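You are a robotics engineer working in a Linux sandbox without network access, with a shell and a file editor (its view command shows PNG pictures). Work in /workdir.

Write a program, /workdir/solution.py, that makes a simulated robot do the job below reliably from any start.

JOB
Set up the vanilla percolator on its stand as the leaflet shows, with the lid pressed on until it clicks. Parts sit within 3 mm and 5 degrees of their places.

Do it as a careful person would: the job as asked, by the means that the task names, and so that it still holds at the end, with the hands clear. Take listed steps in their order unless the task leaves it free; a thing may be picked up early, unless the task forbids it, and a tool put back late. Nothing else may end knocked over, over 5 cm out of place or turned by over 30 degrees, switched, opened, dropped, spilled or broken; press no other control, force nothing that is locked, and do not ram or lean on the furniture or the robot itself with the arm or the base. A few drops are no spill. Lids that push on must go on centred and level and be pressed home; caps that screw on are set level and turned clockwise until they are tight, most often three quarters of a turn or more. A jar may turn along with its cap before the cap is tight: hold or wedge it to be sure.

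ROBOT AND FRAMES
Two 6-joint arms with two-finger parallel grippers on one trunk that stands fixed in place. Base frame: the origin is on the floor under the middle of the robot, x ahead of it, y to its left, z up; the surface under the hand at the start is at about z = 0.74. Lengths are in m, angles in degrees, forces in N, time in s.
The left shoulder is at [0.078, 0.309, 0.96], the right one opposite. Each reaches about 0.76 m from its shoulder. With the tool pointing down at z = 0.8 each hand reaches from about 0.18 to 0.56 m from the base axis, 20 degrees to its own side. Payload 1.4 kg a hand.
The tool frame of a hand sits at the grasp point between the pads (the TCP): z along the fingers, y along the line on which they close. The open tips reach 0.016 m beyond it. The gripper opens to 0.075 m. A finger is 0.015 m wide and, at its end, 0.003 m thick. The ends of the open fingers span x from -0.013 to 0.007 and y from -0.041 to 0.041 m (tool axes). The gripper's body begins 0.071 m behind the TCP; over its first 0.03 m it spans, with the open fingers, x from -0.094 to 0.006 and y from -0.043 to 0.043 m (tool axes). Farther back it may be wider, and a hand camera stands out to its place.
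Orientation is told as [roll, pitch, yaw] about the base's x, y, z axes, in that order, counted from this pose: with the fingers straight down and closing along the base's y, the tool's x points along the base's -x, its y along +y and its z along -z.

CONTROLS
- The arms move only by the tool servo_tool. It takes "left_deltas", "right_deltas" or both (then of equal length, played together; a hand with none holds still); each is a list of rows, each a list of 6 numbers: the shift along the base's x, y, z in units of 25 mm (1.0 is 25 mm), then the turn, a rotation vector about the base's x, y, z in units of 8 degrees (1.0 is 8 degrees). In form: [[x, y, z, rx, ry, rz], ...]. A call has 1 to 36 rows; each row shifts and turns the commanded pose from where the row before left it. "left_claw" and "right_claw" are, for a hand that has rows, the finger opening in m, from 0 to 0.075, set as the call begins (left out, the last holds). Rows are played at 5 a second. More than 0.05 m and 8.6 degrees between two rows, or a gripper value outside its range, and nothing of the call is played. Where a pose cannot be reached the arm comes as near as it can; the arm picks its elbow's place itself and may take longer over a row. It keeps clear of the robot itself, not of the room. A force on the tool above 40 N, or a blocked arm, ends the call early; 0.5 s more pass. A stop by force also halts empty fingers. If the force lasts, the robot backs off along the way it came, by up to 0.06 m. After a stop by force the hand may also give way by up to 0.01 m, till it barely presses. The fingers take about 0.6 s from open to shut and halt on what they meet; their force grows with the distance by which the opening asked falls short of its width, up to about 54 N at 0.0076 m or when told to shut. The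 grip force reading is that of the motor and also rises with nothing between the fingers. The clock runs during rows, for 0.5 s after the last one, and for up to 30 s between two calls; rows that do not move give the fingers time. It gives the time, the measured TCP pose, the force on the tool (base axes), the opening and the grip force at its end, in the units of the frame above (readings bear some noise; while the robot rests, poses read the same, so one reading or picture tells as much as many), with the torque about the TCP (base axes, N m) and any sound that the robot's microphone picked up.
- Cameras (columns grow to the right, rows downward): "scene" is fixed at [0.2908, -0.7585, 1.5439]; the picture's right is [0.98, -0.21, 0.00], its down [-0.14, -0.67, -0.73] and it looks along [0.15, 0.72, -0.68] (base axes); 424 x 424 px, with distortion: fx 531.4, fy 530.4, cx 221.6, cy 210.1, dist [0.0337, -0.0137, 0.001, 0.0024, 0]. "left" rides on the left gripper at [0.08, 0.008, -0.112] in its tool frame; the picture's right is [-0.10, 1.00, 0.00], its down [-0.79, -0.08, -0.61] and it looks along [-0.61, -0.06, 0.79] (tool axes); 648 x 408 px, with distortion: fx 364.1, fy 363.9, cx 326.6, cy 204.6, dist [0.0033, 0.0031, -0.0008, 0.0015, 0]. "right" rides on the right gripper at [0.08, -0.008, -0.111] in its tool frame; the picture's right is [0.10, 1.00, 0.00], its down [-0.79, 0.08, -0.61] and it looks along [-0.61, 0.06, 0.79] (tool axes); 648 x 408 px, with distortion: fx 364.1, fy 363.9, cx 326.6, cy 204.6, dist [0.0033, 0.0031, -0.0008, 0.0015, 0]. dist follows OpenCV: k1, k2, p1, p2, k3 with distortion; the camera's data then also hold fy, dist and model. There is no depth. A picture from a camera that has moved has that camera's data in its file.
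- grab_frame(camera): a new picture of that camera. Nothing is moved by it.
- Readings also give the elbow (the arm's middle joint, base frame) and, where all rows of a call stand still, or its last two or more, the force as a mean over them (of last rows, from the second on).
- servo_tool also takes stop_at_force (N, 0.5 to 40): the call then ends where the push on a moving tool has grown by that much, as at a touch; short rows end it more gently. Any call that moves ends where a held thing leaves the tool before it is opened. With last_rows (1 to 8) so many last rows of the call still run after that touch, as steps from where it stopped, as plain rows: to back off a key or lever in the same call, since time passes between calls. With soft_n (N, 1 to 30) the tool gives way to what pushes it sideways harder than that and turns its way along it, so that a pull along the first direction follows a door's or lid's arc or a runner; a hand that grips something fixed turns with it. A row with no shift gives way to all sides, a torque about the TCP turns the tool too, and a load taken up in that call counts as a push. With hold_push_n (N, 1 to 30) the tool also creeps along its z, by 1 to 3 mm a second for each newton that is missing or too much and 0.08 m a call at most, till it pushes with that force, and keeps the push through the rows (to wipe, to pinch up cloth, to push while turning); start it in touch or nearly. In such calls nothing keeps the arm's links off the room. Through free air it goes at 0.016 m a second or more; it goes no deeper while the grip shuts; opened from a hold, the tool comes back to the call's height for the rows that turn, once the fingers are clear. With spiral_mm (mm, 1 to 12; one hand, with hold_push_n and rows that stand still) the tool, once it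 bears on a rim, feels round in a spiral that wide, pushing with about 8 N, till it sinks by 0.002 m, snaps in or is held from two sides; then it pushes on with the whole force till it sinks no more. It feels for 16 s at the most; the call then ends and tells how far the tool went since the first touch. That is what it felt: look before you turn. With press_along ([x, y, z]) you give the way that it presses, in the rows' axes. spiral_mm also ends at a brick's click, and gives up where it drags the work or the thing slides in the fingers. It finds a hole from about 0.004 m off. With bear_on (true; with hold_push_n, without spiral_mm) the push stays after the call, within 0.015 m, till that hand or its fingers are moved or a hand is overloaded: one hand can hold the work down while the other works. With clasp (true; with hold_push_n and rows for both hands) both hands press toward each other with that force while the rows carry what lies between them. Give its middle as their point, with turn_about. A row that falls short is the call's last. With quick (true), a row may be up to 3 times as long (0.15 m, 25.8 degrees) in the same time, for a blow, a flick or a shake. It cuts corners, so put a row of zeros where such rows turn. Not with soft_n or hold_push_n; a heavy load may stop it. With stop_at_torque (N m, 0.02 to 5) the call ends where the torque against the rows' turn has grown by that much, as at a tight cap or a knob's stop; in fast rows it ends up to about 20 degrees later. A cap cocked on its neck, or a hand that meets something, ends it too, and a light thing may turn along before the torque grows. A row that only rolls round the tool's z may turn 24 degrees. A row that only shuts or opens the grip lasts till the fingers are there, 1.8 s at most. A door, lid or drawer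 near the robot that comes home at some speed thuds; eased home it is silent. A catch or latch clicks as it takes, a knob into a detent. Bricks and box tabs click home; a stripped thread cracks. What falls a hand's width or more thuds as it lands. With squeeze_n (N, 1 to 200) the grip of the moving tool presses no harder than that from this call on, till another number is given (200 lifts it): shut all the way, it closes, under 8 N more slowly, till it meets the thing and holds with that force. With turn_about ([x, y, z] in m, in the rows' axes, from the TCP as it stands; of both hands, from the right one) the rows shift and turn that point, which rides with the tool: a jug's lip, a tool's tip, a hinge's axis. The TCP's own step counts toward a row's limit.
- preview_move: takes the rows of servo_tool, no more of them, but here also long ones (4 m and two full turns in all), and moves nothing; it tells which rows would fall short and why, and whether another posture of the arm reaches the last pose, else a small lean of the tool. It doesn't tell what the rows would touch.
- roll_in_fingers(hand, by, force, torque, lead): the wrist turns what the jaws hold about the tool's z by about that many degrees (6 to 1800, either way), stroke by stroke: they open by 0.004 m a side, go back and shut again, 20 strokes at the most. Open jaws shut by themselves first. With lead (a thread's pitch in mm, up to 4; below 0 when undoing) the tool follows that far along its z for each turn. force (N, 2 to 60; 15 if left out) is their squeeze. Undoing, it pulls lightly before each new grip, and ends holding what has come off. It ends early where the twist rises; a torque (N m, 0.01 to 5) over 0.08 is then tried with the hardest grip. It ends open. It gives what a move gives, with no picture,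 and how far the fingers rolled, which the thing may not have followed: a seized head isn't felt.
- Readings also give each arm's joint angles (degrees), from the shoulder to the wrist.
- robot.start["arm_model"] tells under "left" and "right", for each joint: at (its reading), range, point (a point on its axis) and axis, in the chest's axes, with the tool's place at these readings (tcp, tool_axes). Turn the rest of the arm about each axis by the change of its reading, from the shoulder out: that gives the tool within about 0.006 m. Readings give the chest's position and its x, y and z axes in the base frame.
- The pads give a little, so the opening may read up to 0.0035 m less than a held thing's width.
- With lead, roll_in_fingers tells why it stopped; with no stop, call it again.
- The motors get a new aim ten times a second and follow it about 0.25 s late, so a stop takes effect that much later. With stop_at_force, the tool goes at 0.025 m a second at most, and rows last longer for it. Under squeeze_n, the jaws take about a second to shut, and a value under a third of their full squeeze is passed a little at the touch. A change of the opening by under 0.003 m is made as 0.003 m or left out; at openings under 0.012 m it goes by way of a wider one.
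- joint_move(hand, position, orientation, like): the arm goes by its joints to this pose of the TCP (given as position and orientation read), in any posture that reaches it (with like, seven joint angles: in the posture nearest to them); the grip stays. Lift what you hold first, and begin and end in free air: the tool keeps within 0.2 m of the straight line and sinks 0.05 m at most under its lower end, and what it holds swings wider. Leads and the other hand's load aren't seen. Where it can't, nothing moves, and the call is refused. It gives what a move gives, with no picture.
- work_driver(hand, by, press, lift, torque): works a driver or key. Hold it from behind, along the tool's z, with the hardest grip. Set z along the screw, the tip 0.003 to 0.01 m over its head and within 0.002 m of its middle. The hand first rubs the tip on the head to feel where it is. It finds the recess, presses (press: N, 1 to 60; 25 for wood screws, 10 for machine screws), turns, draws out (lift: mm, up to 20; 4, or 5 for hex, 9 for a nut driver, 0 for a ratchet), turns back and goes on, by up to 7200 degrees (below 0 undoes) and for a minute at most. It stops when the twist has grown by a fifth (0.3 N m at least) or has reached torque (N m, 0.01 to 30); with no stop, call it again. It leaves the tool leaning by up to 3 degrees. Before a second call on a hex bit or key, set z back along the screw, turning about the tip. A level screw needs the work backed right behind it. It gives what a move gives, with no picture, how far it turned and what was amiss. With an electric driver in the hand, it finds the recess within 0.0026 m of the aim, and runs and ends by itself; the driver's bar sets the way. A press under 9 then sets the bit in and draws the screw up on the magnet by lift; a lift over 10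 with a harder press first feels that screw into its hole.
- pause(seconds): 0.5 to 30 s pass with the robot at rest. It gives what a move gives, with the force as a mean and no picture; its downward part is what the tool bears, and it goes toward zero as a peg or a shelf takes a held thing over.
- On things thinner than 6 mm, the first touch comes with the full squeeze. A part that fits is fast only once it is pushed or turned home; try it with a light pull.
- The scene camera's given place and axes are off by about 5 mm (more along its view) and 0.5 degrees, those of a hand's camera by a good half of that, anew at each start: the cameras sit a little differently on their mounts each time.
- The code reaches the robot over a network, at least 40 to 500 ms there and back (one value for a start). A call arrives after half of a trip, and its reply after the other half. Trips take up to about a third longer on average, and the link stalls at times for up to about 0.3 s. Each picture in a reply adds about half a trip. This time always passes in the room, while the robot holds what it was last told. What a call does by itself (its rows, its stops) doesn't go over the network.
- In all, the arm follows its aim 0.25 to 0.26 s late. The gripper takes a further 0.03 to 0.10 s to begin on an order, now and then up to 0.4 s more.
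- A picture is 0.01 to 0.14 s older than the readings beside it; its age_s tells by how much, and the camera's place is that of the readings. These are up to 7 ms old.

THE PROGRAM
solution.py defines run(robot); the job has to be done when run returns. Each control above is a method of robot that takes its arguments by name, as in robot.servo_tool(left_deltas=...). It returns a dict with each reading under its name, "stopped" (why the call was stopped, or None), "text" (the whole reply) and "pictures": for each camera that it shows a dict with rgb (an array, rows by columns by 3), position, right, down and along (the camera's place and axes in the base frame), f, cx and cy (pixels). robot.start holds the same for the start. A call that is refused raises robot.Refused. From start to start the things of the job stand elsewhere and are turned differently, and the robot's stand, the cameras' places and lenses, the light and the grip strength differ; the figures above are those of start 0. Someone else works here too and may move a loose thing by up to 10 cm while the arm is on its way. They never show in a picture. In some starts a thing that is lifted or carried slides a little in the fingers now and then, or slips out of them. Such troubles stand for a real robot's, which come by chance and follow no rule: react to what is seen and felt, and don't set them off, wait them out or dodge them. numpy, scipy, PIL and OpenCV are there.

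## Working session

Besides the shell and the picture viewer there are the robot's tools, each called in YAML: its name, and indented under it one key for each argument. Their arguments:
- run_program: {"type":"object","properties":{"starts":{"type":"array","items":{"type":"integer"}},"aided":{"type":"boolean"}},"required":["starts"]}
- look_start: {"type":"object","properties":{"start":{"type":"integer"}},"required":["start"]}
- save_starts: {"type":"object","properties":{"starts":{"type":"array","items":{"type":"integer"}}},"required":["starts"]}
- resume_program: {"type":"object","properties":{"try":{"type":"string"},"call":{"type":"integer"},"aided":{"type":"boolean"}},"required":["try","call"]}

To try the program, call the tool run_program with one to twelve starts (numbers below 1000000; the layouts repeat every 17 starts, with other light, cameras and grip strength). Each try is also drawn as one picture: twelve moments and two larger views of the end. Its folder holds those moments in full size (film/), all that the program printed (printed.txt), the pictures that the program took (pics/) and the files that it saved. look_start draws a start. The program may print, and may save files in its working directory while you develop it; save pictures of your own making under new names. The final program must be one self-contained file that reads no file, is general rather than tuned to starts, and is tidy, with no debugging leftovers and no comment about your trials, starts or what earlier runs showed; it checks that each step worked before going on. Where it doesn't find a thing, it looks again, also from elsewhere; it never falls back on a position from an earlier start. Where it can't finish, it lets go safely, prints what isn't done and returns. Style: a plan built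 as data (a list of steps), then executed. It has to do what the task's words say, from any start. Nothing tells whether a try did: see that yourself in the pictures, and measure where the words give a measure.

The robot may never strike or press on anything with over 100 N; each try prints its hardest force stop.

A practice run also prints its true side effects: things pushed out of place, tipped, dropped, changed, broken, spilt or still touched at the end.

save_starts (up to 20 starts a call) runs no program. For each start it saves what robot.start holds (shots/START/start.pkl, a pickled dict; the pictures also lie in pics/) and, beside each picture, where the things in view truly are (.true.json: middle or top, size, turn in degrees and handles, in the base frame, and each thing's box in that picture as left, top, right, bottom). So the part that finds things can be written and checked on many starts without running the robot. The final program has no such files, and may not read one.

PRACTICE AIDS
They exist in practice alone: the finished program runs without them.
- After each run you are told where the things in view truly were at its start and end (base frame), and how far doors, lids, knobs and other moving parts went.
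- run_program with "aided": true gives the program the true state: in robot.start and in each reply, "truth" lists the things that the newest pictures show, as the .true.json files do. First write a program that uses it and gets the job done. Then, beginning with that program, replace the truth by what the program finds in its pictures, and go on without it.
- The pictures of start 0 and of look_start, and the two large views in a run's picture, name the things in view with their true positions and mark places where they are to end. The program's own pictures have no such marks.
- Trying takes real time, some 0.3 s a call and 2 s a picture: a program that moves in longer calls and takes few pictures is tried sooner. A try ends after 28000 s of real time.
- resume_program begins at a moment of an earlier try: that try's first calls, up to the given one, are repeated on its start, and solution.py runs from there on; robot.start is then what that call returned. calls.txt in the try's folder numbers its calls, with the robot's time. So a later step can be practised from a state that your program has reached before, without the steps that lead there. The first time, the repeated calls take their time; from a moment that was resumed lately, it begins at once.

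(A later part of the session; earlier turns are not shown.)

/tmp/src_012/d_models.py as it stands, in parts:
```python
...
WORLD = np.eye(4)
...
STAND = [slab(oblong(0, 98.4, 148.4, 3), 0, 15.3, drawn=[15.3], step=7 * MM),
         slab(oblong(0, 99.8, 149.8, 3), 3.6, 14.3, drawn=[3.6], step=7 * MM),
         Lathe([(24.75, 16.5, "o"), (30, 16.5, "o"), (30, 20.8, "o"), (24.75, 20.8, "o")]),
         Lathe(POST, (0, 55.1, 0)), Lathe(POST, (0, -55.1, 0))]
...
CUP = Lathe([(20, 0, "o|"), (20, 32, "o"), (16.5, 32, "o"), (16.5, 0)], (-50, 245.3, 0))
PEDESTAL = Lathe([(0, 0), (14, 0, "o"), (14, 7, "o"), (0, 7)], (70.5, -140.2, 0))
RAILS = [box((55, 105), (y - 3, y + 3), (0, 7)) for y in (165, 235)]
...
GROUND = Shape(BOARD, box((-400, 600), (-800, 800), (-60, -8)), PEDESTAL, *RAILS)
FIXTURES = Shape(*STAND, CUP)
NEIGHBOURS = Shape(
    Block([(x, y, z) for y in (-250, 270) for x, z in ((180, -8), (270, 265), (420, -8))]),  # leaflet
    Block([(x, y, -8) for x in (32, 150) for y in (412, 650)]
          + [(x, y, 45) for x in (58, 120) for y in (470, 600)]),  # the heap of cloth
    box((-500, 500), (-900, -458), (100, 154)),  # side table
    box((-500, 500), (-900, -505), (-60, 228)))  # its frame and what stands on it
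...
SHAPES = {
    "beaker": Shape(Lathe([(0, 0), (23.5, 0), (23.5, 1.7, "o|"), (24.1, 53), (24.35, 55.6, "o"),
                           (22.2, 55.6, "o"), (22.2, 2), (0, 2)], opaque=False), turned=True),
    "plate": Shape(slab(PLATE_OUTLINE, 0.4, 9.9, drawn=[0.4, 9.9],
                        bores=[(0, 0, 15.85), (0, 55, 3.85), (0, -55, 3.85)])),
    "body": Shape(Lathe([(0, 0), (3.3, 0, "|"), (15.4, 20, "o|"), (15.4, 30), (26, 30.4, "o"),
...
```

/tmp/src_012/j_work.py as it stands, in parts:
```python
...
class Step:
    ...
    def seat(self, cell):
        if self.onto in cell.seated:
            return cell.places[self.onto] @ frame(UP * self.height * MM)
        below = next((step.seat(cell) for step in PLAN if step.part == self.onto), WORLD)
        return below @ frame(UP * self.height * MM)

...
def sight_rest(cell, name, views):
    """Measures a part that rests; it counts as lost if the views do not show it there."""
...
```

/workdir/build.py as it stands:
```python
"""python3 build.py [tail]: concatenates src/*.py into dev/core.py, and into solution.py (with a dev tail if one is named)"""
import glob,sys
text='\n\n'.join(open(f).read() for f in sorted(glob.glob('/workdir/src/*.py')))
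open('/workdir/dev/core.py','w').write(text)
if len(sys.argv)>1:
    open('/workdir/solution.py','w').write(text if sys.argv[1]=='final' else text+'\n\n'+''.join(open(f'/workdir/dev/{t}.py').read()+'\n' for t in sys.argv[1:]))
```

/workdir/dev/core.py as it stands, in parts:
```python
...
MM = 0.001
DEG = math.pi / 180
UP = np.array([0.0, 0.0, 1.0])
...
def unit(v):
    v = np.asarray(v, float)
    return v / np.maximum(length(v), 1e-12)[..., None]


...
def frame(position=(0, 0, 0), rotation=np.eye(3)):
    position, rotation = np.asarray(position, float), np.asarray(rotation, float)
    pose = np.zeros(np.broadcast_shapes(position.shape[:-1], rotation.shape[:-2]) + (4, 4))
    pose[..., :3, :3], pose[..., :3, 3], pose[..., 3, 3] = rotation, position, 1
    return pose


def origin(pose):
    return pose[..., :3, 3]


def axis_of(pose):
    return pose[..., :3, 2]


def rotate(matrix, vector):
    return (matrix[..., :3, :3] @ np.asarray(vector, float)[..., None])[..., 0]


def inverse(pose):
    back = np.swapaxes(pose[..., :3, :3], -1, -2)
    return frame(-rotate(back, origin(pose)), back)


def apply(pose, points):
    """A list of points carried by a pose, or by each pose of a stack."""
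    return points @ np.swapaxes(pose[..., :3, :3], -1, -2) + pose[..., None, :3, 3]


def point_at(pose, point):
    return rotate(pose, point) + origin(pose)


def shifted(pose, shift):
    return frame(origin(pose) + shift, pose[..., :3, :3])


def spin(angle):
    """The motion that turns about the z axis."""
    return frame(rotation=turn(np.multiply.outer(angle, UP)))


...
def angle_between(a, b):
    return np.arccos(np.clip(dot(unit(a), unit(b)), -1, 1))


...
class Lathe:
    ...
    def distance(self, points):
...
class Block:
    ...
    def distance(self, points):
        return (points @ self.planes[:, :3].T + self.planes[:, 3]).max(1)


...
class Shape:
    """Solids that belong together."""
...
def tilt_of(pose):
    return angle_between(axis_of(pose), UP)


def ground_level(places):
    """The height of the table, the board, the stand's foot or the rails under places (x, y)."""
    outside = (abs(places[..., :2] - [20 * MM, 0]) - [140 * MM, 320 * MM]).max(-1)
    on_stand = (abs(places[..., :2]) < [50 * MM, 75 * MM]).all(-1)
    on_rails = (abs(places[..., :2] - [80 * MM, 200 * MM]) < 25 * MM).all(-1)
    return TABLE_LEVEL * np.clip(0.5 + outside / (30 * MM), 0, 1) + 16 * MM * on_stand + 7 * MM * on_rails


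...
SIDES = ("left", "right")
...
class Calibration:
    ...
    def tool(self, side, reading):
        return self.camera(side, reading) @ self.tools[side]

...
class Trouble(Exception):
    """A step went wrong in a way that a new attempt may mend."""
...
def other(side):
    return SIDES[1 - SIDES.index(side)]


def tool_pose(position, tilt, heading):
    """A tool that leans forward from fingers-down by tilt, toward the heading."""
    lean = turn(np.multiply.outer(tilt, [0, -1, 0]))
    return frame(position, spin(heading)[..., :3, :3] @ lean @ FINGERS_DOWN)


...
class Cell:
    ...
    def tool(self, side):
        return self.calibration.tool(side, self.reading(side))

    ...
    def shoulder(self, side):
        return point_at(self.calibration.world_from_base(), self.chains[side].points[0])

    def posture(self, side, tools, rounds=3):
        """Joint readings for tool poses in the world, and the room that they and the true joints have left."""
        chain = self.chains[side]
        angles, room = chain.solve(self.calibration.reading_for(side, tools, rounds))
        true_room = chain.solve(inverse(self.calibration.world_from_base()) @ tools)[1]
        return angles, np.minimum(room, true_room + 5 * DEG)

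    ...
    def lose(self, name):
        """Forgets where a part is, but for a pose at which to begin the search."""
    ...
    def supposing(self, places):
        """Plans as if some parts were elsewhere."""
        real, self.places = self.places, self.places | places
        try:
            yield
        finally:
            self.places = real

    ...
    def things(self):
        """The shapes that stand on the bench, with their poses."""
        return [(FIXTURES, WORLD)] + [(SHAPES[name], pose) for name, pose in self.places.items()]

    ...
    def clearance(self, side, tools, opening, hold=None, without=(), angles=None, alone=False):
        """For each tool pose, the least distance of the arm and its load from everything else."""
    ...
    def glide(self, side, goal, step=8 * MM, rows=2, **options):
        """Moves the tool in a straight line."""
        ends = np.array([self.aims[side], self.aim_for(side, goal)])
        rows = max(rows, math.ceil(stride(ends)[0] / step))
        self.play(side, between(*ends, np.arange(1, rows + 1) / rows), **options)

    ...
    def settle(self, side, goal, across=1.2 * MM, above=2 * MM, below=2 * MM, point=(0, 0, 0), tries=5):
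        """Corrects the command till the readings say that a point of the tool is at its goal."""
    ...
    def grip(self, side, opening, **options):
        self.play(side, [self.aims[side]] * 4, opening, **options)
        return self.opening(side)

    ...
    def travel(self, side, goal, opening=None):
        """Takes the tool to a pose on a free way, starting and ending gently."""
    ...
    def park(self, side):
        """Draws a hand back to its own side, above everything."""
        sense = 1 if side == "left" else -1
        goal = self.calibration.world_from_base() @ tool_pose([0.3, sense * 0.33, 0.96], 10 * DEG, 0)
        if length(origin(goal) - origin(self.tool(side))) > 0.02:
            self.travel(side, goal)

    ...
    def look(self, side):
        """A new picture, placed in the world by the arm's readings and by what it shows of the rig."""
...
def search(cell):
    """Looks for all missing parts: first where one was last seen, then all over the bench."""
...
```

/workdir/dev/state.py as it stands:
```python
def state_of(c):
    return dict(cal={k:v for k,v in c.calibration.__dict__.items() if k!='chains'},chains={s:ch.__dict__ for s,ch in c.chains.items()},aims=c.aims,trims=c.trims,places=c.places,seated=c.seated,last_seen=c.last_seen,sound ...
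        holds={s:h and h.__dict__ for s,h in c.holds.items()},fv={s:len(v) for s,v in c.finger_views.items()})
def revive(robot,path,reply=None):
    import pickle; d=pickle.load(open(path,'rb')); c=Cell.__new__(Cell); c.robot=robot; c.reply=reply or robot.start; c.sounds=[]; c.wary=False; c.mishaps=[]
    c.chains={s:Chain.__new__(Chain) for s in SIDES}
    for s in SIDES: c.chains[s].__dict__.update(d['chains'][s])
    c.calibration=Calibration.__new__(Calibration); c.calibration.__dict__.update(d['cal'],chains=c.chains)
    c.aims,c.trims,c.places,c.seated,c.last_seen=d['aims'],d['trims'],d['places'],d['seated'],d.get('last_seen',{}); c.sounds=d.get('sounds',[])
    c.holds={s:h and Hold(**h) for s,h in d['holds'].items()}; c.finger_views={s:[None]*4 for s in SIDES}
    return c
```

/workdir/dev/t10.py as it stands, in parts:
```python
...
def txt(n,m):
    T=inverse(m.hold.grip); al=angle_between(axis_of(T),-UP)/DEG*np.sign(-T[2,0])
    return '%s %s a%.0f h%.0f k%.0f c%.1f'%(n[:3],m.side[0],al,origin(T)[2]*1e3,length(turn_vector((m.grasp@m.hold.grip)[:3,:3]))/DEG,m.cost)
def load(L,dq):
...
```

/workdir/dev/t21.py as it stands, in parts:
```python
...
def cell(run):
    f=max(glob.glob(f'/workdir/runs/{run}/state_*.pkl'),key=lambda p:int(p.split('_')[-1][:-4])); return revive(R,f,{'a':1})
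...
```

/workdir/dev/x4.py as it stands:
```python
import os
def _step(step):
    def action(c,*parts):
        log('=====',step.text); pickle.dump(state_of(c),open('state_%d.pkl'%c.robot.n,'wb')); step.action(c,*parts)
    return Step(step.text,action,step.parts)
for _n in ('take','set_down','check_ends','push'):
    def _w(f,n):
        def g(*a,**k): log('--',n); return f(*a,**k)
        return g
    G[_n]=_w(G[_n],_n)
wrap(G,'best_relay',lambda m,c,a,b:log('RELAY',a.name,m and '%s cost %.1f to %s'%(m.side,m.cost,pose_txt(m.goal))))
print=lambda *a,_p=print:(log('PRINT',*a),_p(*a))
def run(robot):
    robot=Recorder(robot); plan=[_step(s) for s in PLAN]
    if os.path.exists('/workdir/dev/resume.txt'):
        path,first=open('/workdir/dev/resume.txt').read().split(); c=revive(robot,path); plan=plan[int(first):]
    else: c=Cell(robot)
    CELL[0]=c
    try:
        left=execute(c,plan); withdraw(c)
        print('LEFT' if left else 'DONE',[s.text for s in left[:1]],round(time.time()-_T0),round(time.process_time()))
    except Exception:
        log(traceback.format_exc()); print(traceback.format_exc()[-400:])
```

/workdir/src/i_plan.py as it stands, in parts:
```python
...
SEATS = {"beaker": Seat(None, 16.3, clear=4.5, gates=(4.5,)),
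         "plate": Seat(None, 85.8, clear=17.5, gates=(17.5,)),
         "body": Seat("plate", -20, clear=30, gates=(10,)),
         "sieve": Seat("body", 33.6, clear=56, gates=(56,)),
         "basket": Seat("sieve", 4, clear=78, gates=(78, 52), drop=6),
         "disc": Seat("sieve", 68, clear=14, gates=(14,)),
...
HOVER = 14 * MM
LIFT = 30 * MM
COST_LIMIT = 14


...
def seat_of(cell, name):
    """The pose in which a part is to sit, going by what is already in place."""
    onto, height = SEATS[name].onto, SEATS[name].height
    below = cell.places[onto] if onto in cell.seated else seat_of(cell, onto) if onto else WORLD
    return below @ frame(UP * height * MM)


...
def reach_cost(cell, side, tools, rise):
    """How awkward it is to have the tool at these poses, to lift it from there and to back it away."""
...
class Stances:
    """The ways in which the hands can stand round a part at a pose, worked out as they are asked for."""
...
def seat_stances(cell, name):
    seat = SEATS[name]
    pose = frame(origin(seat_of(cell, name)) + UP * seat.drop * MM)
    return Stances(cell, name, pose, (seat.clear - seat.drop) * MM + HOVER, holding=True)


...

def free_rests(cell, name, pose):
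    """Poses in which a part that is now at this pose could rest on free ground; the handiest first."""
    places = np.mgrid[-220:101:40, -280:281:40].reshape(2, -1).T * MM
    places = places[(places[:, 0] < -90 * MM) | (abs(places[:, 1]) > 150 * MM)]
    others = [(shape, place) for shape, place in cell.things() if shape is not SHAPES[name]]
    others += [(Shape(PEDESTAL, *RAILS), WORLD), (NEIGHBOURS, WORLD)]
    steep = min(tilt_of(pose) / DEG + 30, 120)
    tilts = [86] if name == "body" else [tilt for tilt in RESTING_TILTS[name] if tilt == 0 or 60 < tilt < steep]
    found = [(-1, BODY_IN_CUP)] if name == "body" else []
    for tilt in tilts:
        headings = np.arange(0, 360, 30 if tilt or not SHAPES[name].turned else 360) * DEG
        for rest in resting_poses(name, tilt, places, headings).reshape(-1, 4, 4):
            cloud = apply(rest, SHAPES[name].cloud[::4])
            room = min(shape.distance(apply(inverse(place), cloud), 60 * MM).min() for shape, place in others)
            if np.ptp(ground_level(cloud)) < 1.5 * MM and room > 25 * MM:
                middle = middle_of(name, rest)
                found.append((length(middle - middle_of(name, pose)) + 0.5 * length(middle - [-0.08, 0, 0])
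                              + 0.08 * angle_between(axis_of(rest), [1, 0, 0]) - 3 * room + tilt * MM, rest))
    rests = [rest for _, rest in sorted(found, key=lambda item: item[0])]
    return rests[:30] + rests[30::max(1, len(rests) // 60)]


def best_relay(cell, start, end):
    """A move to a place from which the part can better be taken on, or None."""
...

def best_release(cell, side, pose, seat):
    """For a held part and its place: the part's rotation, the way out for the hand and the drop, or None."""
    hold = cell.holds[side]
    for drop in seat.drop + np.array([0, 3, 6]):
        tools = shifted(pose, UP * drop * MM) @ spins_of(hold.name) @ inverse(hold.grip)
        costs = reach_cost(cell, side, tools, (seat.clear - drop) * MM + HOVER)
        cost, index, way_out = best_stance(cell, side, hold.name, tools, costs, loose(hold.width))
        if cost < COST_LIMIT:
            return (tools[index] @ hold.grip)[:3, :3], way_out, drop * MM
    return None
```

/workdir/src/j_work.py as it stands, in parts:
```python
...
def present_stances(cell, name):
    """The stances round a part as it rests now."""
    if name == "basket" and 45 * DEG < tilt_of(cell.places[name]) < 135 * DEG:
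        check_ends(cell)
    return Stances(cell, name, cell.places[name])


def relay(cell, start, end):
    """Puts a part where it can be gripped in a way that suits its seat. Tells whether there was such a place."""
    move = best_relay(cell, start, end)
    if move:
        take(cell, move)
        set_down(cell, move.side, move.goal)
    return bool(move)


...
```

```bash
cd /workdir; python3 - <<'E'
import re
p='src/i_plan.py'; s=open(p).read()
s=s.replace('''def free_rests(cell, name, pose):
    """Poses in which a part that is now at this pose could rest on free ground; the handiest first."""
    places = np.mgrid[-220:101:40, -280:281:40].reshape(2, -1).T * MM
    places = places[(places[:, 0] < -90 * MM) | (abs(places[:, 1]) > 150 * MM)]
    others = [(shape, place) for shape, place in cell.things() if shape is not SHAPES[name]]
    others += [(Shape(PEDESTAL, *RAILS), WORLD), (NEIGHBOURS, WORLD)]
''','''def elbow_room(cell, name, pose):
    """How far a part at this pose would be from the other things on the bench."""
    others = [(shape, place) for shape, place in cell.things() if shape is not SHAPES[name]]
    cloud = apply(pose, SHAPES[name].cloud[::4])
    return min(shape.distance(apply(inverse(place), cloud), 60 * MM).min()
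               for shape, place in others + [(SUPPORTS, WORLD), (NEIGHBOURS, WORLD)])


def free_rests(cell, name, pose):
    """Poses in which a part that is now at this pose could rest on free ground; the handiest first."""
    places = np.mgrid[-220:101:40, -280:281:40].reshape(2, -1).T * MM
    places = places[(places[:, 0] < -90 * MM) | (abs(places[:, 1]) > 150 * MM)]
''')
s=s.replace('''            cloud = apply(rest, SHAPES[name].cloud[::4])
            room = min(shape.distance(apply(inverse(place), cloud), 60 * MM).min() for shape, place in others)
            if np.ptp(ground_level(cloud)) < 1.5 * MM and room > 25 * MM:
''','''            room = elbow_room(cell, name, rest)
            if np.ptp(ground_level(apply(rest, SHAPES[name].cloud[::4]))) < 1.5 * MM and room > 25 * MM:
''')
s=s.replace('''def best_release(''','''def best_drag(cell):
    """For a disc that no grip reaches: a hand, its pose with the shut fingertips in the hole and the pull, or None.
    Shut fingers may be rolled, which lifts the camera off the bench and lets the hand lean out farther."""
    pose = cell.places["disc"]
    leans, headings, rolls = np.mgrid[45:66:4, -80:81:8, -60:61:20].reshape(3, -1) * DEG
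    tools = tool_pose(point_at(pose, UP * 15 * MM), leans, headings) @ spin(rolls) @ frame(-UP * 16 * MM)
    best, limit = None, COST_LIMIT
    for side in SIDES:
        costs = reach_cost(cell, side, tools, LIFT) + (rolls / (60 * DEG)) ** 2
        for swerve in np.array([0, 25, -25]) * DEG:
            pull = DRAG * rotate(spin(swerve), unit((cell.shoulder(side) - origin(pose)) * [1, 1, 0]))
            if (costs < limit).any() and elbow_room(cell, "disc", shifted(pose, pull)) > 12 * MM:
                near = tools[costs < limit]
                gaps = np.min([cell.clearance(side, shifted(near, share * pull), 0, without=["disc"], alone=True)
                               for share in (0, 0.5, 1)], 0)
                totals = costs[costs < limit] + swerve ** 2 + (np.maximum(0, 10 * MM - gaps) / (3 * MM)) ** 2
                if totals.min() < limit:
                    best, limit = (side, near[totals.argmin()], pull), totals.min()
    return best


def best_release(''')
s=s.replace("LIFT = 30 * MM\n","LIFT = 30 * MM\nDRAG = 45 * MM\n")
open(p,'w').write(s)
p='src/d_models.py'; s=open(p).read()
s=s.replace("FIXTURES = Shape(*STAND, CUP)\n","FIXTURES = Shape(*STAND, CUP)\nSUPPORTS = Shape(PEDESTAL, *RAILS)\n")
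open(p,'w').write(s)
p='src/j_work.py'; s=open(p).read()
s=s.replace('''def relay(cell, start, end):
    """Puts a part where it can be gripped in a way that suits its seat. Tells whether there was such a place."""
    move = best_relay(cell, start, end)
''','''def drag_disc(cell, side, tool, pull):
    """Slides the disc nearer, with the fingertips in its hole."""
    grasp = frame(-origin(cell.places["disc"])) @ tool

    def over(height):
        return shifted(grasp, origin(cell.places["disc"]) + UP * height * MM)

    cell.park(other(side))
    cell.travel(side, over(28), 30 * MM)
    cell.settle(side, over(28), 3 * MM, 4 * MM, 3 * MM)
    if sight_rest(cell, "disc", [cell.look(side)]) > 6 * MM:
        raise Trouble("the disc has shifted")
    cell.glide(side, over(6), 5 * MM, opening=MM)
    cell.settle(side, over(6), point=UP * 16 * MM)
    cell.glide(side, over(-14), 4 * MM)
    cell.places["disc"] = shifted(cell.places["disc"], pull)
    try:
        cell.glide(side, over(-14), 3 * MM)
    finally:
        cell.glide(side, shifted(cell.tool(side), UP * 35 * MM), 5 * MM)
    cell.lose("disc")
    search(cell)


def relay(cell, start, end):
    """Puts a part where it can be gripped in a way that suits its seat. Tells whether there was such a place."""
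    move = best_relay(cell, start, end)
    drag = not move and start.name == "disc" and best_drag(cell)
    if drag:
        drag_disc(cell, *drag)
        move = best_relay(cell, present_stances(cell, "disc"), end)
''')
s=s.replace("    return bool(move)\n","    return bool(move or drag)\n")
open(p,'w').write(s)
E
python3 build.py; cd dev; export OMP_NUM_THREADS=1 OPENBLAS_NUM_THREADS=1
cat > t26.py <<'E'
from t10 import *
np.set_printoptions(precision=0,suppress=True,linewidth=220)
for dq in map(float,sys.argv[1:]):
    c=load(5,dq); t=time.time(); d=best_drag(c)
    if not d: print(dq,'none'); continue
    side,T,pull=d; print(dq,side,'lean %.0f hd %.0f roll %.0f'%(angle_between(axis_of(T),-UP)/DEG,math.atan2(*axis_of(T)[1::-1])/DEG,math.asin(T[2,1])/DEG),pull*1e3,'room',c.posture(side,T)[1]/DEG,'gap',c.clearance(side,np.array([T,shifted(T,pull),shifted(T,UP*.028)]),0,without=['disc'],alone=True)*1e3,c.clearance(side,shifted(T,UP*.028)[None],.03,alone=True)*1e3,'%.1fs'%(time.time()-t))
    c.places['disc']=shifted(c.places['disc'],pull)
    with c.supposing({b:seat_of(c,b) for b in list(SEATS)[:5]}): end=seat_stances(c,'disc')
    m=best_relay(c,Stances(c,'disc',c.places['disc']),end); print('   ',m and txt('disc',m))
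E
python3 t26.py 0 -3 -5.5 3
```

```text
0.0 left lean 53 hd -40 roll 0 [-30.  34.   0.] room 5.237823935761361 gap [10.  6. 22.] [22.] 2.5s
    dis l a45 h20 k0 c1.4
-3.0 none
-5.5 none
3.0 left lean 53 hd -40 roll 0 [-30.  34.   0.] room 9.552670066468519 gap [10.  6. 22.] [22.] 2.8s
    dis l a45 h20 k0 c1.3
```

```bash
cd /workdir/dev; export OMP_NUM_THREADS=1 OPENBLAS_NUM_THREADS=1
cat > t25.py <<'E'
from t10 import *
np.set_printoptions(precision=0,suppress=True,linewidth=220)
for dq in map(float,sys.argv[1:]):
    c=load(5,dq); pose=c.places['disc']; print('dq',dq,origin(pose)*1e3,tilt_of(pose)/DEG)
    heads=np.arange(-56,1,8)
    print('      ',' '.join('%8d'%h for h in heads))
    for roll in (-90,-60,-40,-20,0,20,40,60,90):
      for lean in (53,57,61,65):
        tools=np.array([tool_pose(point_at(pose,UP*15*MM),lean*DEG,h*DEG) for h in heads])@spin(roll*DEG)@frame(-UP*16*MM)
        room=c.posture('left',np.array([tools,shifted(tools,UP*LIFT)]),1)[1].min(0)
        gap=c.clearance('left',tools,0,without=['disc'],alone=True)
        print('%3d %2d'%(roll,lean),' '.join('%4.0f/%3.0f'%(max(r/DEG,-9),g*1e3) for r,g in zip(room,gap)))
E
python3 t25.py -3
```

```text
dq -3.0 [141.  11.  -0.] 0.6575293454724023
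            -56      -48      -40      -32      -24      -16       -8        0
-90 53   -9/ -7   -9/ -6    1/  7    9/  8   13/  5   15/ -8   16/-17   12/-25
-90 57   -9/ -8   -9/ -6    6/  2   12/  4   16/  2   18/ -7   18/-23   13/-34
-90 61   -9/ -8   -2/ -8   10/ -4   15/ -2   18/ -5   19/ -8   20/-25   15/-33
-90 65   -9/ -8    3/ -8   12/ -9   16/ -3   19/ -9   21/-10   21/-30   16/-37
-60 53   -9/ -7   -9/ -7   -9/ -9    4/ -0    9/ 10   11/ -4   11/ -9   10/ -9
-60 57   -9/ -9   -9/ -9    2/ -8    9/ -3   13/  3   14/ -1   15/-13   14/-16
-60 61   -9/ -8   -9/ -8    8/ -9   13/ -7   16/ -4   17/ -7   17/-22   17/-26
-60 65   -9/ -7    2/-13   11/-13   15/-13   18/-13   19/-13   19/-29   19/-31
-40 53   -9/ 10   -9/ -8   -9/ -7    1/-12    6/ -2    8/ -4    7/ -4    5/ -9
-40 57   -9/  6   -9/ -9    2/ -8    8/-14   11/-10   12/-10   12/-10   11/-10
-40 61   -9/ -4   -6/ -8    8/-12   12/-13   14/-13   16/-13   15/-16   14/-13
-40 65   -9/ -8    4/-10   11/-13   15/-14   17/-13   18/-15   18/-26   16/-21
-20 53   -9/  9   -9/  4   -9/ -4   -1/ -8    3/-14    4/ -7    3/ -7   -9/ -7
-20 57   -9/ -3   -9/ -3    3/ -6    8/-11   10/-13   10/-13    9/-13    6/-13
-20 61   -9/ -8    2/ -8    9/-11   12/-11   14/-13   14/-13   13/-13   11/-13
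-20 65   -9/-19    7/-19   12/-19   15/-19   17/-19   17/-19   16/-19   14/-19
  0 53   -9/ -8   -9/  7   -9/ 10    1/ -6    2/ -7    1/-14   -9/ -7   -9/ -6
  0 57   -9/ -7   -2/ -2    6/ -2    8/ -8    9/-10    9/-14    6/-10    1/-10
  0 61   -9/ -7    6/ -7   11/ -7   13/ -8   13/-13   13/-14   11/-13    7/-13
  0 65    4/-18   10/-18   14/-18   16/-18   16/-18   16/-18   14/-18   11/-18
 20 53   -9/ -6   -9/ -2    2/  2    4/  9    4/  2    1/ -8   -9/-12   -9/ -9
 20 57   -9/-10    5/-10    9/ -3   10/ -3   10/ -3    8/ -9    4/-13   -9/-13
 20 61    5/-11   10/ -9   13/ -8   14/ -8   14/ -8   12/-10    9/-13    4/-13
 20 65    9/-19   13/-19   16/-19   17/-19   17/-19   15/-19   13/-19    8/-19
 40 53   -4/ -3    5/ -2    7/  5    8/  7    6/  9    2/  9   -9/ -7   -9/ -9
 40 57    6/-11   10/-11   12/ -5   12/ -4   11/ -3    9/  5    3/ -8   -9/-10
 40 61   10/-11   14/ -8   15/ -8   16/-15   15/-14   13/ -4    9/ -9    0/-12
 40 65   13/-11   16/-11   18/-11   18/-25   17/-24   15/ -8   12/-11    6/-13
 60 53    6/  9   10/  3   11/ -3   11/ -5    9/  1    5/ 11   -9/  6   -9/ -7
 60 57   11/  5   14/ -3   15/-12   15/-17   13/ -9   10/  6    4/  1   -9/ -9
 60 61   14/  1   16/ -7   17/-19   17/-27   16/-17   13/ -0    9/ -2   -1/-12
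 60 65   16/ -3   18/-11   19/-23   19/-34   18/-23   16/ -7   12/ -7    5/-15
 90 53    4/ -8   11/-12   16/-22   15/-25   14/-11   10/ -4    3/ -3   -9/-16
 90 57    6/ -9   13/-17   18/-27   18/-33   16/-17   13/ -5    8/ -7   -9/-21
 90 61    8/ -9   14/-19   20/-32   20/-33   18/-18   15/ -4   11/-11    2/-26
 90 65   10/-10   16/-19   21/-35   21/-38   20/-24   17/-10   13/-15    5/-36
```

```bash
cd /workdir/dev; export OMP_NUM_THREADS=1 OPENBLAS_NUM_THREADS=1
cat > t25.py <<'E'
from t10 import *
np.set_printoptions(precision=0,suppress=True,linewidth=220)
for dq in map(float,sys.argv[1:]):
    cell=load(5,dq); pose=cell.places['disc']; print('dq',dq)
    leans, headings, rolls = np.mgrid[41:62:4, -80:81:8, -100:101:20].reshape(3, -1) * DEG
    tools = tool_pose(point_at(pose, UP * 15 * MM), leans, headings) @ spin(rolls) @ frame(-UP * 16 * MM)
    for side in SIDES:
        costs = reach_cost(cell, side, tools, LIFT); ok=np.flatnonzero(costs<14)
        g0=cell.clearance(side,tools[ok],0,without=['disc'],alone=True); ok=ok[g0>2*MM]
        print(side,len(ok))
        if not len(ok): continue
        for sw in (-75,-50,-25,0,25,50,75):
            pull = 0.035 * rotate(spin(sw*DEG), unit((cell.shoulder(side) - origin(pose)) * [1, 1, 0]))
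            gaps = np.min([cell.clearance(side, shifted(tools[ok], share * pull), 0, without=["disc"], alone=True) for share in (0, 0.5, 1)], 0)
            t=costs[ok]+(np.maximum(0, 10 * MM - gaps) / (3 * MM)) ** 2; o=np.argsort(t)[:3]
            print('  sw',sw,pull*1e3,'room %.0f'%(elbow_room(cell,'disc',shifted(pose,pull))*1e3),['l%.0f h%.0f r%.0f c%.1f g%.0f'%(leans[ok[i]]/DEG,headings[ok[i]]/DEG,rolls[ok[i]]/DEG,costs[ok[i]],gaps[i]*1e3) for i in o])
E
python3 t25.py -3 -5.5
```

```text
dq -3.0
left 31
  sw -75 [ 5. 35.  0.] room 14 ['l45 h-16 r-100 c1.0 g9', 'l49 h-48 r60 c2.4 g9', 'l49 h-40 r60 c1.6 g7']
  sw -50 [-10.  34.   0.] room 29 ['l45 h-16 r-100 c1.0 g7', 'l53 h-32 r20 c2.1 g9', 'l45 h-24 r-100 c1.7 g7']
  sw -25 [-23.  26.   0.] room 41 ['l45 h-24 r-100 c1.7 g5', 'l49 h-24 r-100 c0.6 g3', 'l49 h-32 r-100 c1.5 g3']
  sw 0 [-32.  14.   0.] room 37 ['l49 h-32 r-100 c1.5 g-1', 'l53 h-40 r-100 c2.5 g-4', 'l53 h-16 r60 c1.7 g-5']
  sw 25 [-35.  -1.   0.] room 34 ['l53 h-24 r-60 c0.7 g-3', 'l53 h-24 r40 c1.3 g-4', 'l53 h-32 r20 c2.1 g-5']
  sw 50 [-31. -16.   0.] room 38 ['l53 h-32 r40 c0.9 g1', 'l49 h-32 r-100 c1.5 g-2', 'l53 h-32 r-80 c1.2 g-3']
  sw 75 [-22. -27.   0.] room 40 ['l53 h-32 r40 c0.9 g6', 'l53 h-40 r40 c1.1 g4', 'l53 h-40 r-100 c2.5 g5']
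right 5
  sw -75 [-23.  26.   0.] room 41 ['l57 h32 r80 c1.8 g-14', 'l53 h32 r100 c2.2 g-15', 'l57 h56 r-60 c2.6 g-16']
  sw -50 [-32.  14.   0.] room 37 ['l57 h32 r80 c1.8 g-9', 'l53 h32 r100 c2.2 g-12', 'l57 h24 r-60 c2.1 g-13']
  sw -25 [-35.  -1.   0.] room 34 ['l53 h32 r100 c2.2 g-8', 'l57 h32 r100 c1.0 g-9', 'l57 h32 r80 c1.8 g-9']
  sw 0 [-31. -16.   0.] room 38 ['l57 h24 r-60 c2.1 g-7', 'l53 h32 r100 c2.2 g-7', 'l57 h32 r100 c1.0 g-11']
  sw 25 [-22. -27.   0.] room 40 ['l53 h32 r100 c2.2 g-0', 'l57 h32 r100 c1.0 g-6', 'l57 h56 r-60 c2.6 g-9']
  sw 50 [ -8. -34.   0.] room 27 ['l53 h32 r100 c2.2 g4', 'l57 h32 r100 c1.0 g3', 'l57 h32 r80 c1.8 g-6']
  sw 75 [  7. -34.   0.] room 13 ['l53 h32 r100 c2.2 g4', 'l57 h32 r100 c1.0 g3', 'l57 h56 r-60 c2.6 g3']
dq -5.5
left 11
  sw -75 [ 5. 35.  0.] room 14 ['l45 h-16 r-100 c2.3 g9', 'l49 h-24 r-100 c1.4 g3', 'l53 h-24 r-80 c1.1 g3']
  sw -50 [-10.  34.   0.] room 29 ['l45 h-16 r-100 c2.3 g7', 'l49 h-24 r-100 c1.4 g4', 'l53 h-24 r-80 c1.1 g-3']
  sw -25 [-23.  26.   0.] room 41 ['l49 h-24 r-100 c1.4 g3', 'l53 h-48 r60 c1.9 g-7', 'l57 h-56 r60 c1.8 g-7']
  sw 0 [-32.  14.   0.] room 37 ['l57 h-56 r60 c1.8 g-6', 'l57 h-24 r-80 c0.4 g-7', 'l57 h-16 r60 c1.4 g-7']
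  sw 25 [-35.  -1.   0.] room 34 ['l53 h-24 r-60 c2.3 g-3', 'l49 h-24 r-100 c1.4 g-7', 'l53 h-24 r-80 c1.1 g-8']
  sw 50 [-31. -16.   0.] room 38 ['l53 h-24 r-60 c2.3 g-5', 'l57 h-32 r-80 c1.2 g-7', 'l53 h-24 r-80 c1.1 g-9']
  sw 75 [-22. -27.   0.] room 40 ['l57 h-32 r-80 c1.2 g3', 'l53 h-24 r-60 c2.3 g-2', 'l53 h-24 r-80 c1.1 g-9']
right 1
  sw -75 [-23.  26.   0.] room 41 ['l57 h32 r100 c2.6 g-19']
  sw -50 [-32.  14.   0.] room 37 ['l57 h32 r100 c2.6 g-15']
  sw -25 [-35.  -1.   0.] room 34 ['l57 h32 r100 c2.6 g-9']
  sw 0 [-31. -16.   0.] room 38 ['l57 h32 r100 c2.6 g-11']
  sw 25 [-22. -27.   0.] room 40 ['l57 h32 r100 c2.6 g-6']
  sw 50 [ -8. -34.   0.] room 27 ['l57 h32 r100 c2.6 g3']
  sw 75 [  7. -34.   0.] room 13 ['l57 h32 r100 c2.6 g3']
```

```bash
cd /workdir; python3 - <<'E'
p='src/i_plan.py'; s=open(p).read()
s=s.replace("np.mgrid[45:66:4, -80:81:8, -60:61:20]","np.mgrid[41:58:4, -64:65:8, -100:101:20]")
s=s.replace("costs = reach_cost(cell, side, tools, LIFT) + (rolls / (60 * DEG)) ** 2","costs = reach_cost(cell, side, tools, LIFT)")
s=s.replace("np.array([0, 25, -25]) * DEG","np.array([0, 25, -25, 50, -50]) * DEG")
s=s.replace("+ swerve ** 2 +","+ 3 * swerve ** 2 +")
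open(p,'w').write(s)
p='src/j_work.py'; s=open(p).read()
s=s.replace('''    cell.travel(side, over(28), 30 * MM)
''','''    cell.grip(side, MM)
    cell.travel(side, over(28))
''').replace("cell.glide(side, over(6), 5 * MM, opening=MM)","cell.glide(side, over(6), 5 * MM)")
s=s.replace('''    """Puts a part where it can be gripped in a way that suits its seat. Tells whether there was such a place."""
    move = best_relay(cell, start, end)
    drag = not move and start.name == "disc" and best_drag(cell)
    if drag:
        drag_disc(cell, *drag)
        move = best_relay(cell, present_stances(cell, "disc"), end)
''','''    """Puts a part where it can be gripped in a way that suits its seat. Tells whether it was moved."""
    move, drags = best_relay(cell, start, end), 0
    while not move and start.name == "disc" and drags < 3 and (drag := best_drag(cell)):
        drag_disc(cell, *drag)
        move, drags = best_relay(cell, present_stances(cell, "disc"), end), drags + 1
''').replace("return bool(move or drag)","return bool(move or drags)")
open(p,'w').write(s)
E
python3 build.py state rec log x4; cd dev; export OMP_NUM_THREADS=1 OPENBLAS_NUM_THREADS=1; python3 t26.py 0 -3 -5.5; ls resume.txt; sed -i "s/for _n in ('take','set_down','check_ends','push')/for _n in ('take','set_down','check_ends','push','drag_disc')/" x4.py; cd ..; python3 build.py state rec log x4; df -h /workdir | tail -1; du -sh runs
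```

```text
0.0 left lean 45 hd -32 roll -44 [-30.  34.   0.] room 6.925258590438018 gap [11.  8. 26.] [16.] 4.0s
    dis l a45 h20 k0 c1.4
-3.0 left lean 45 hd -16 roll -44 [-13.  43.   0.] room 8.932875334790493 gap [ 9. 10. 20.] [11.] 2.6s
    dis l a52 h18 k0 c1.8
-5.5 left lean 45 hd -16 roll -44 [-13.  43.   0.] room 3.9589497391068225 gap [ 9. 10. 20.] [11.] 1.5s
    dis l a52 h18 k0 c2.2
/dev/vda        252G  3.7G   78G   5% /
2.2G	runsls: cannot access 'resume.txt': No such file or directory
```

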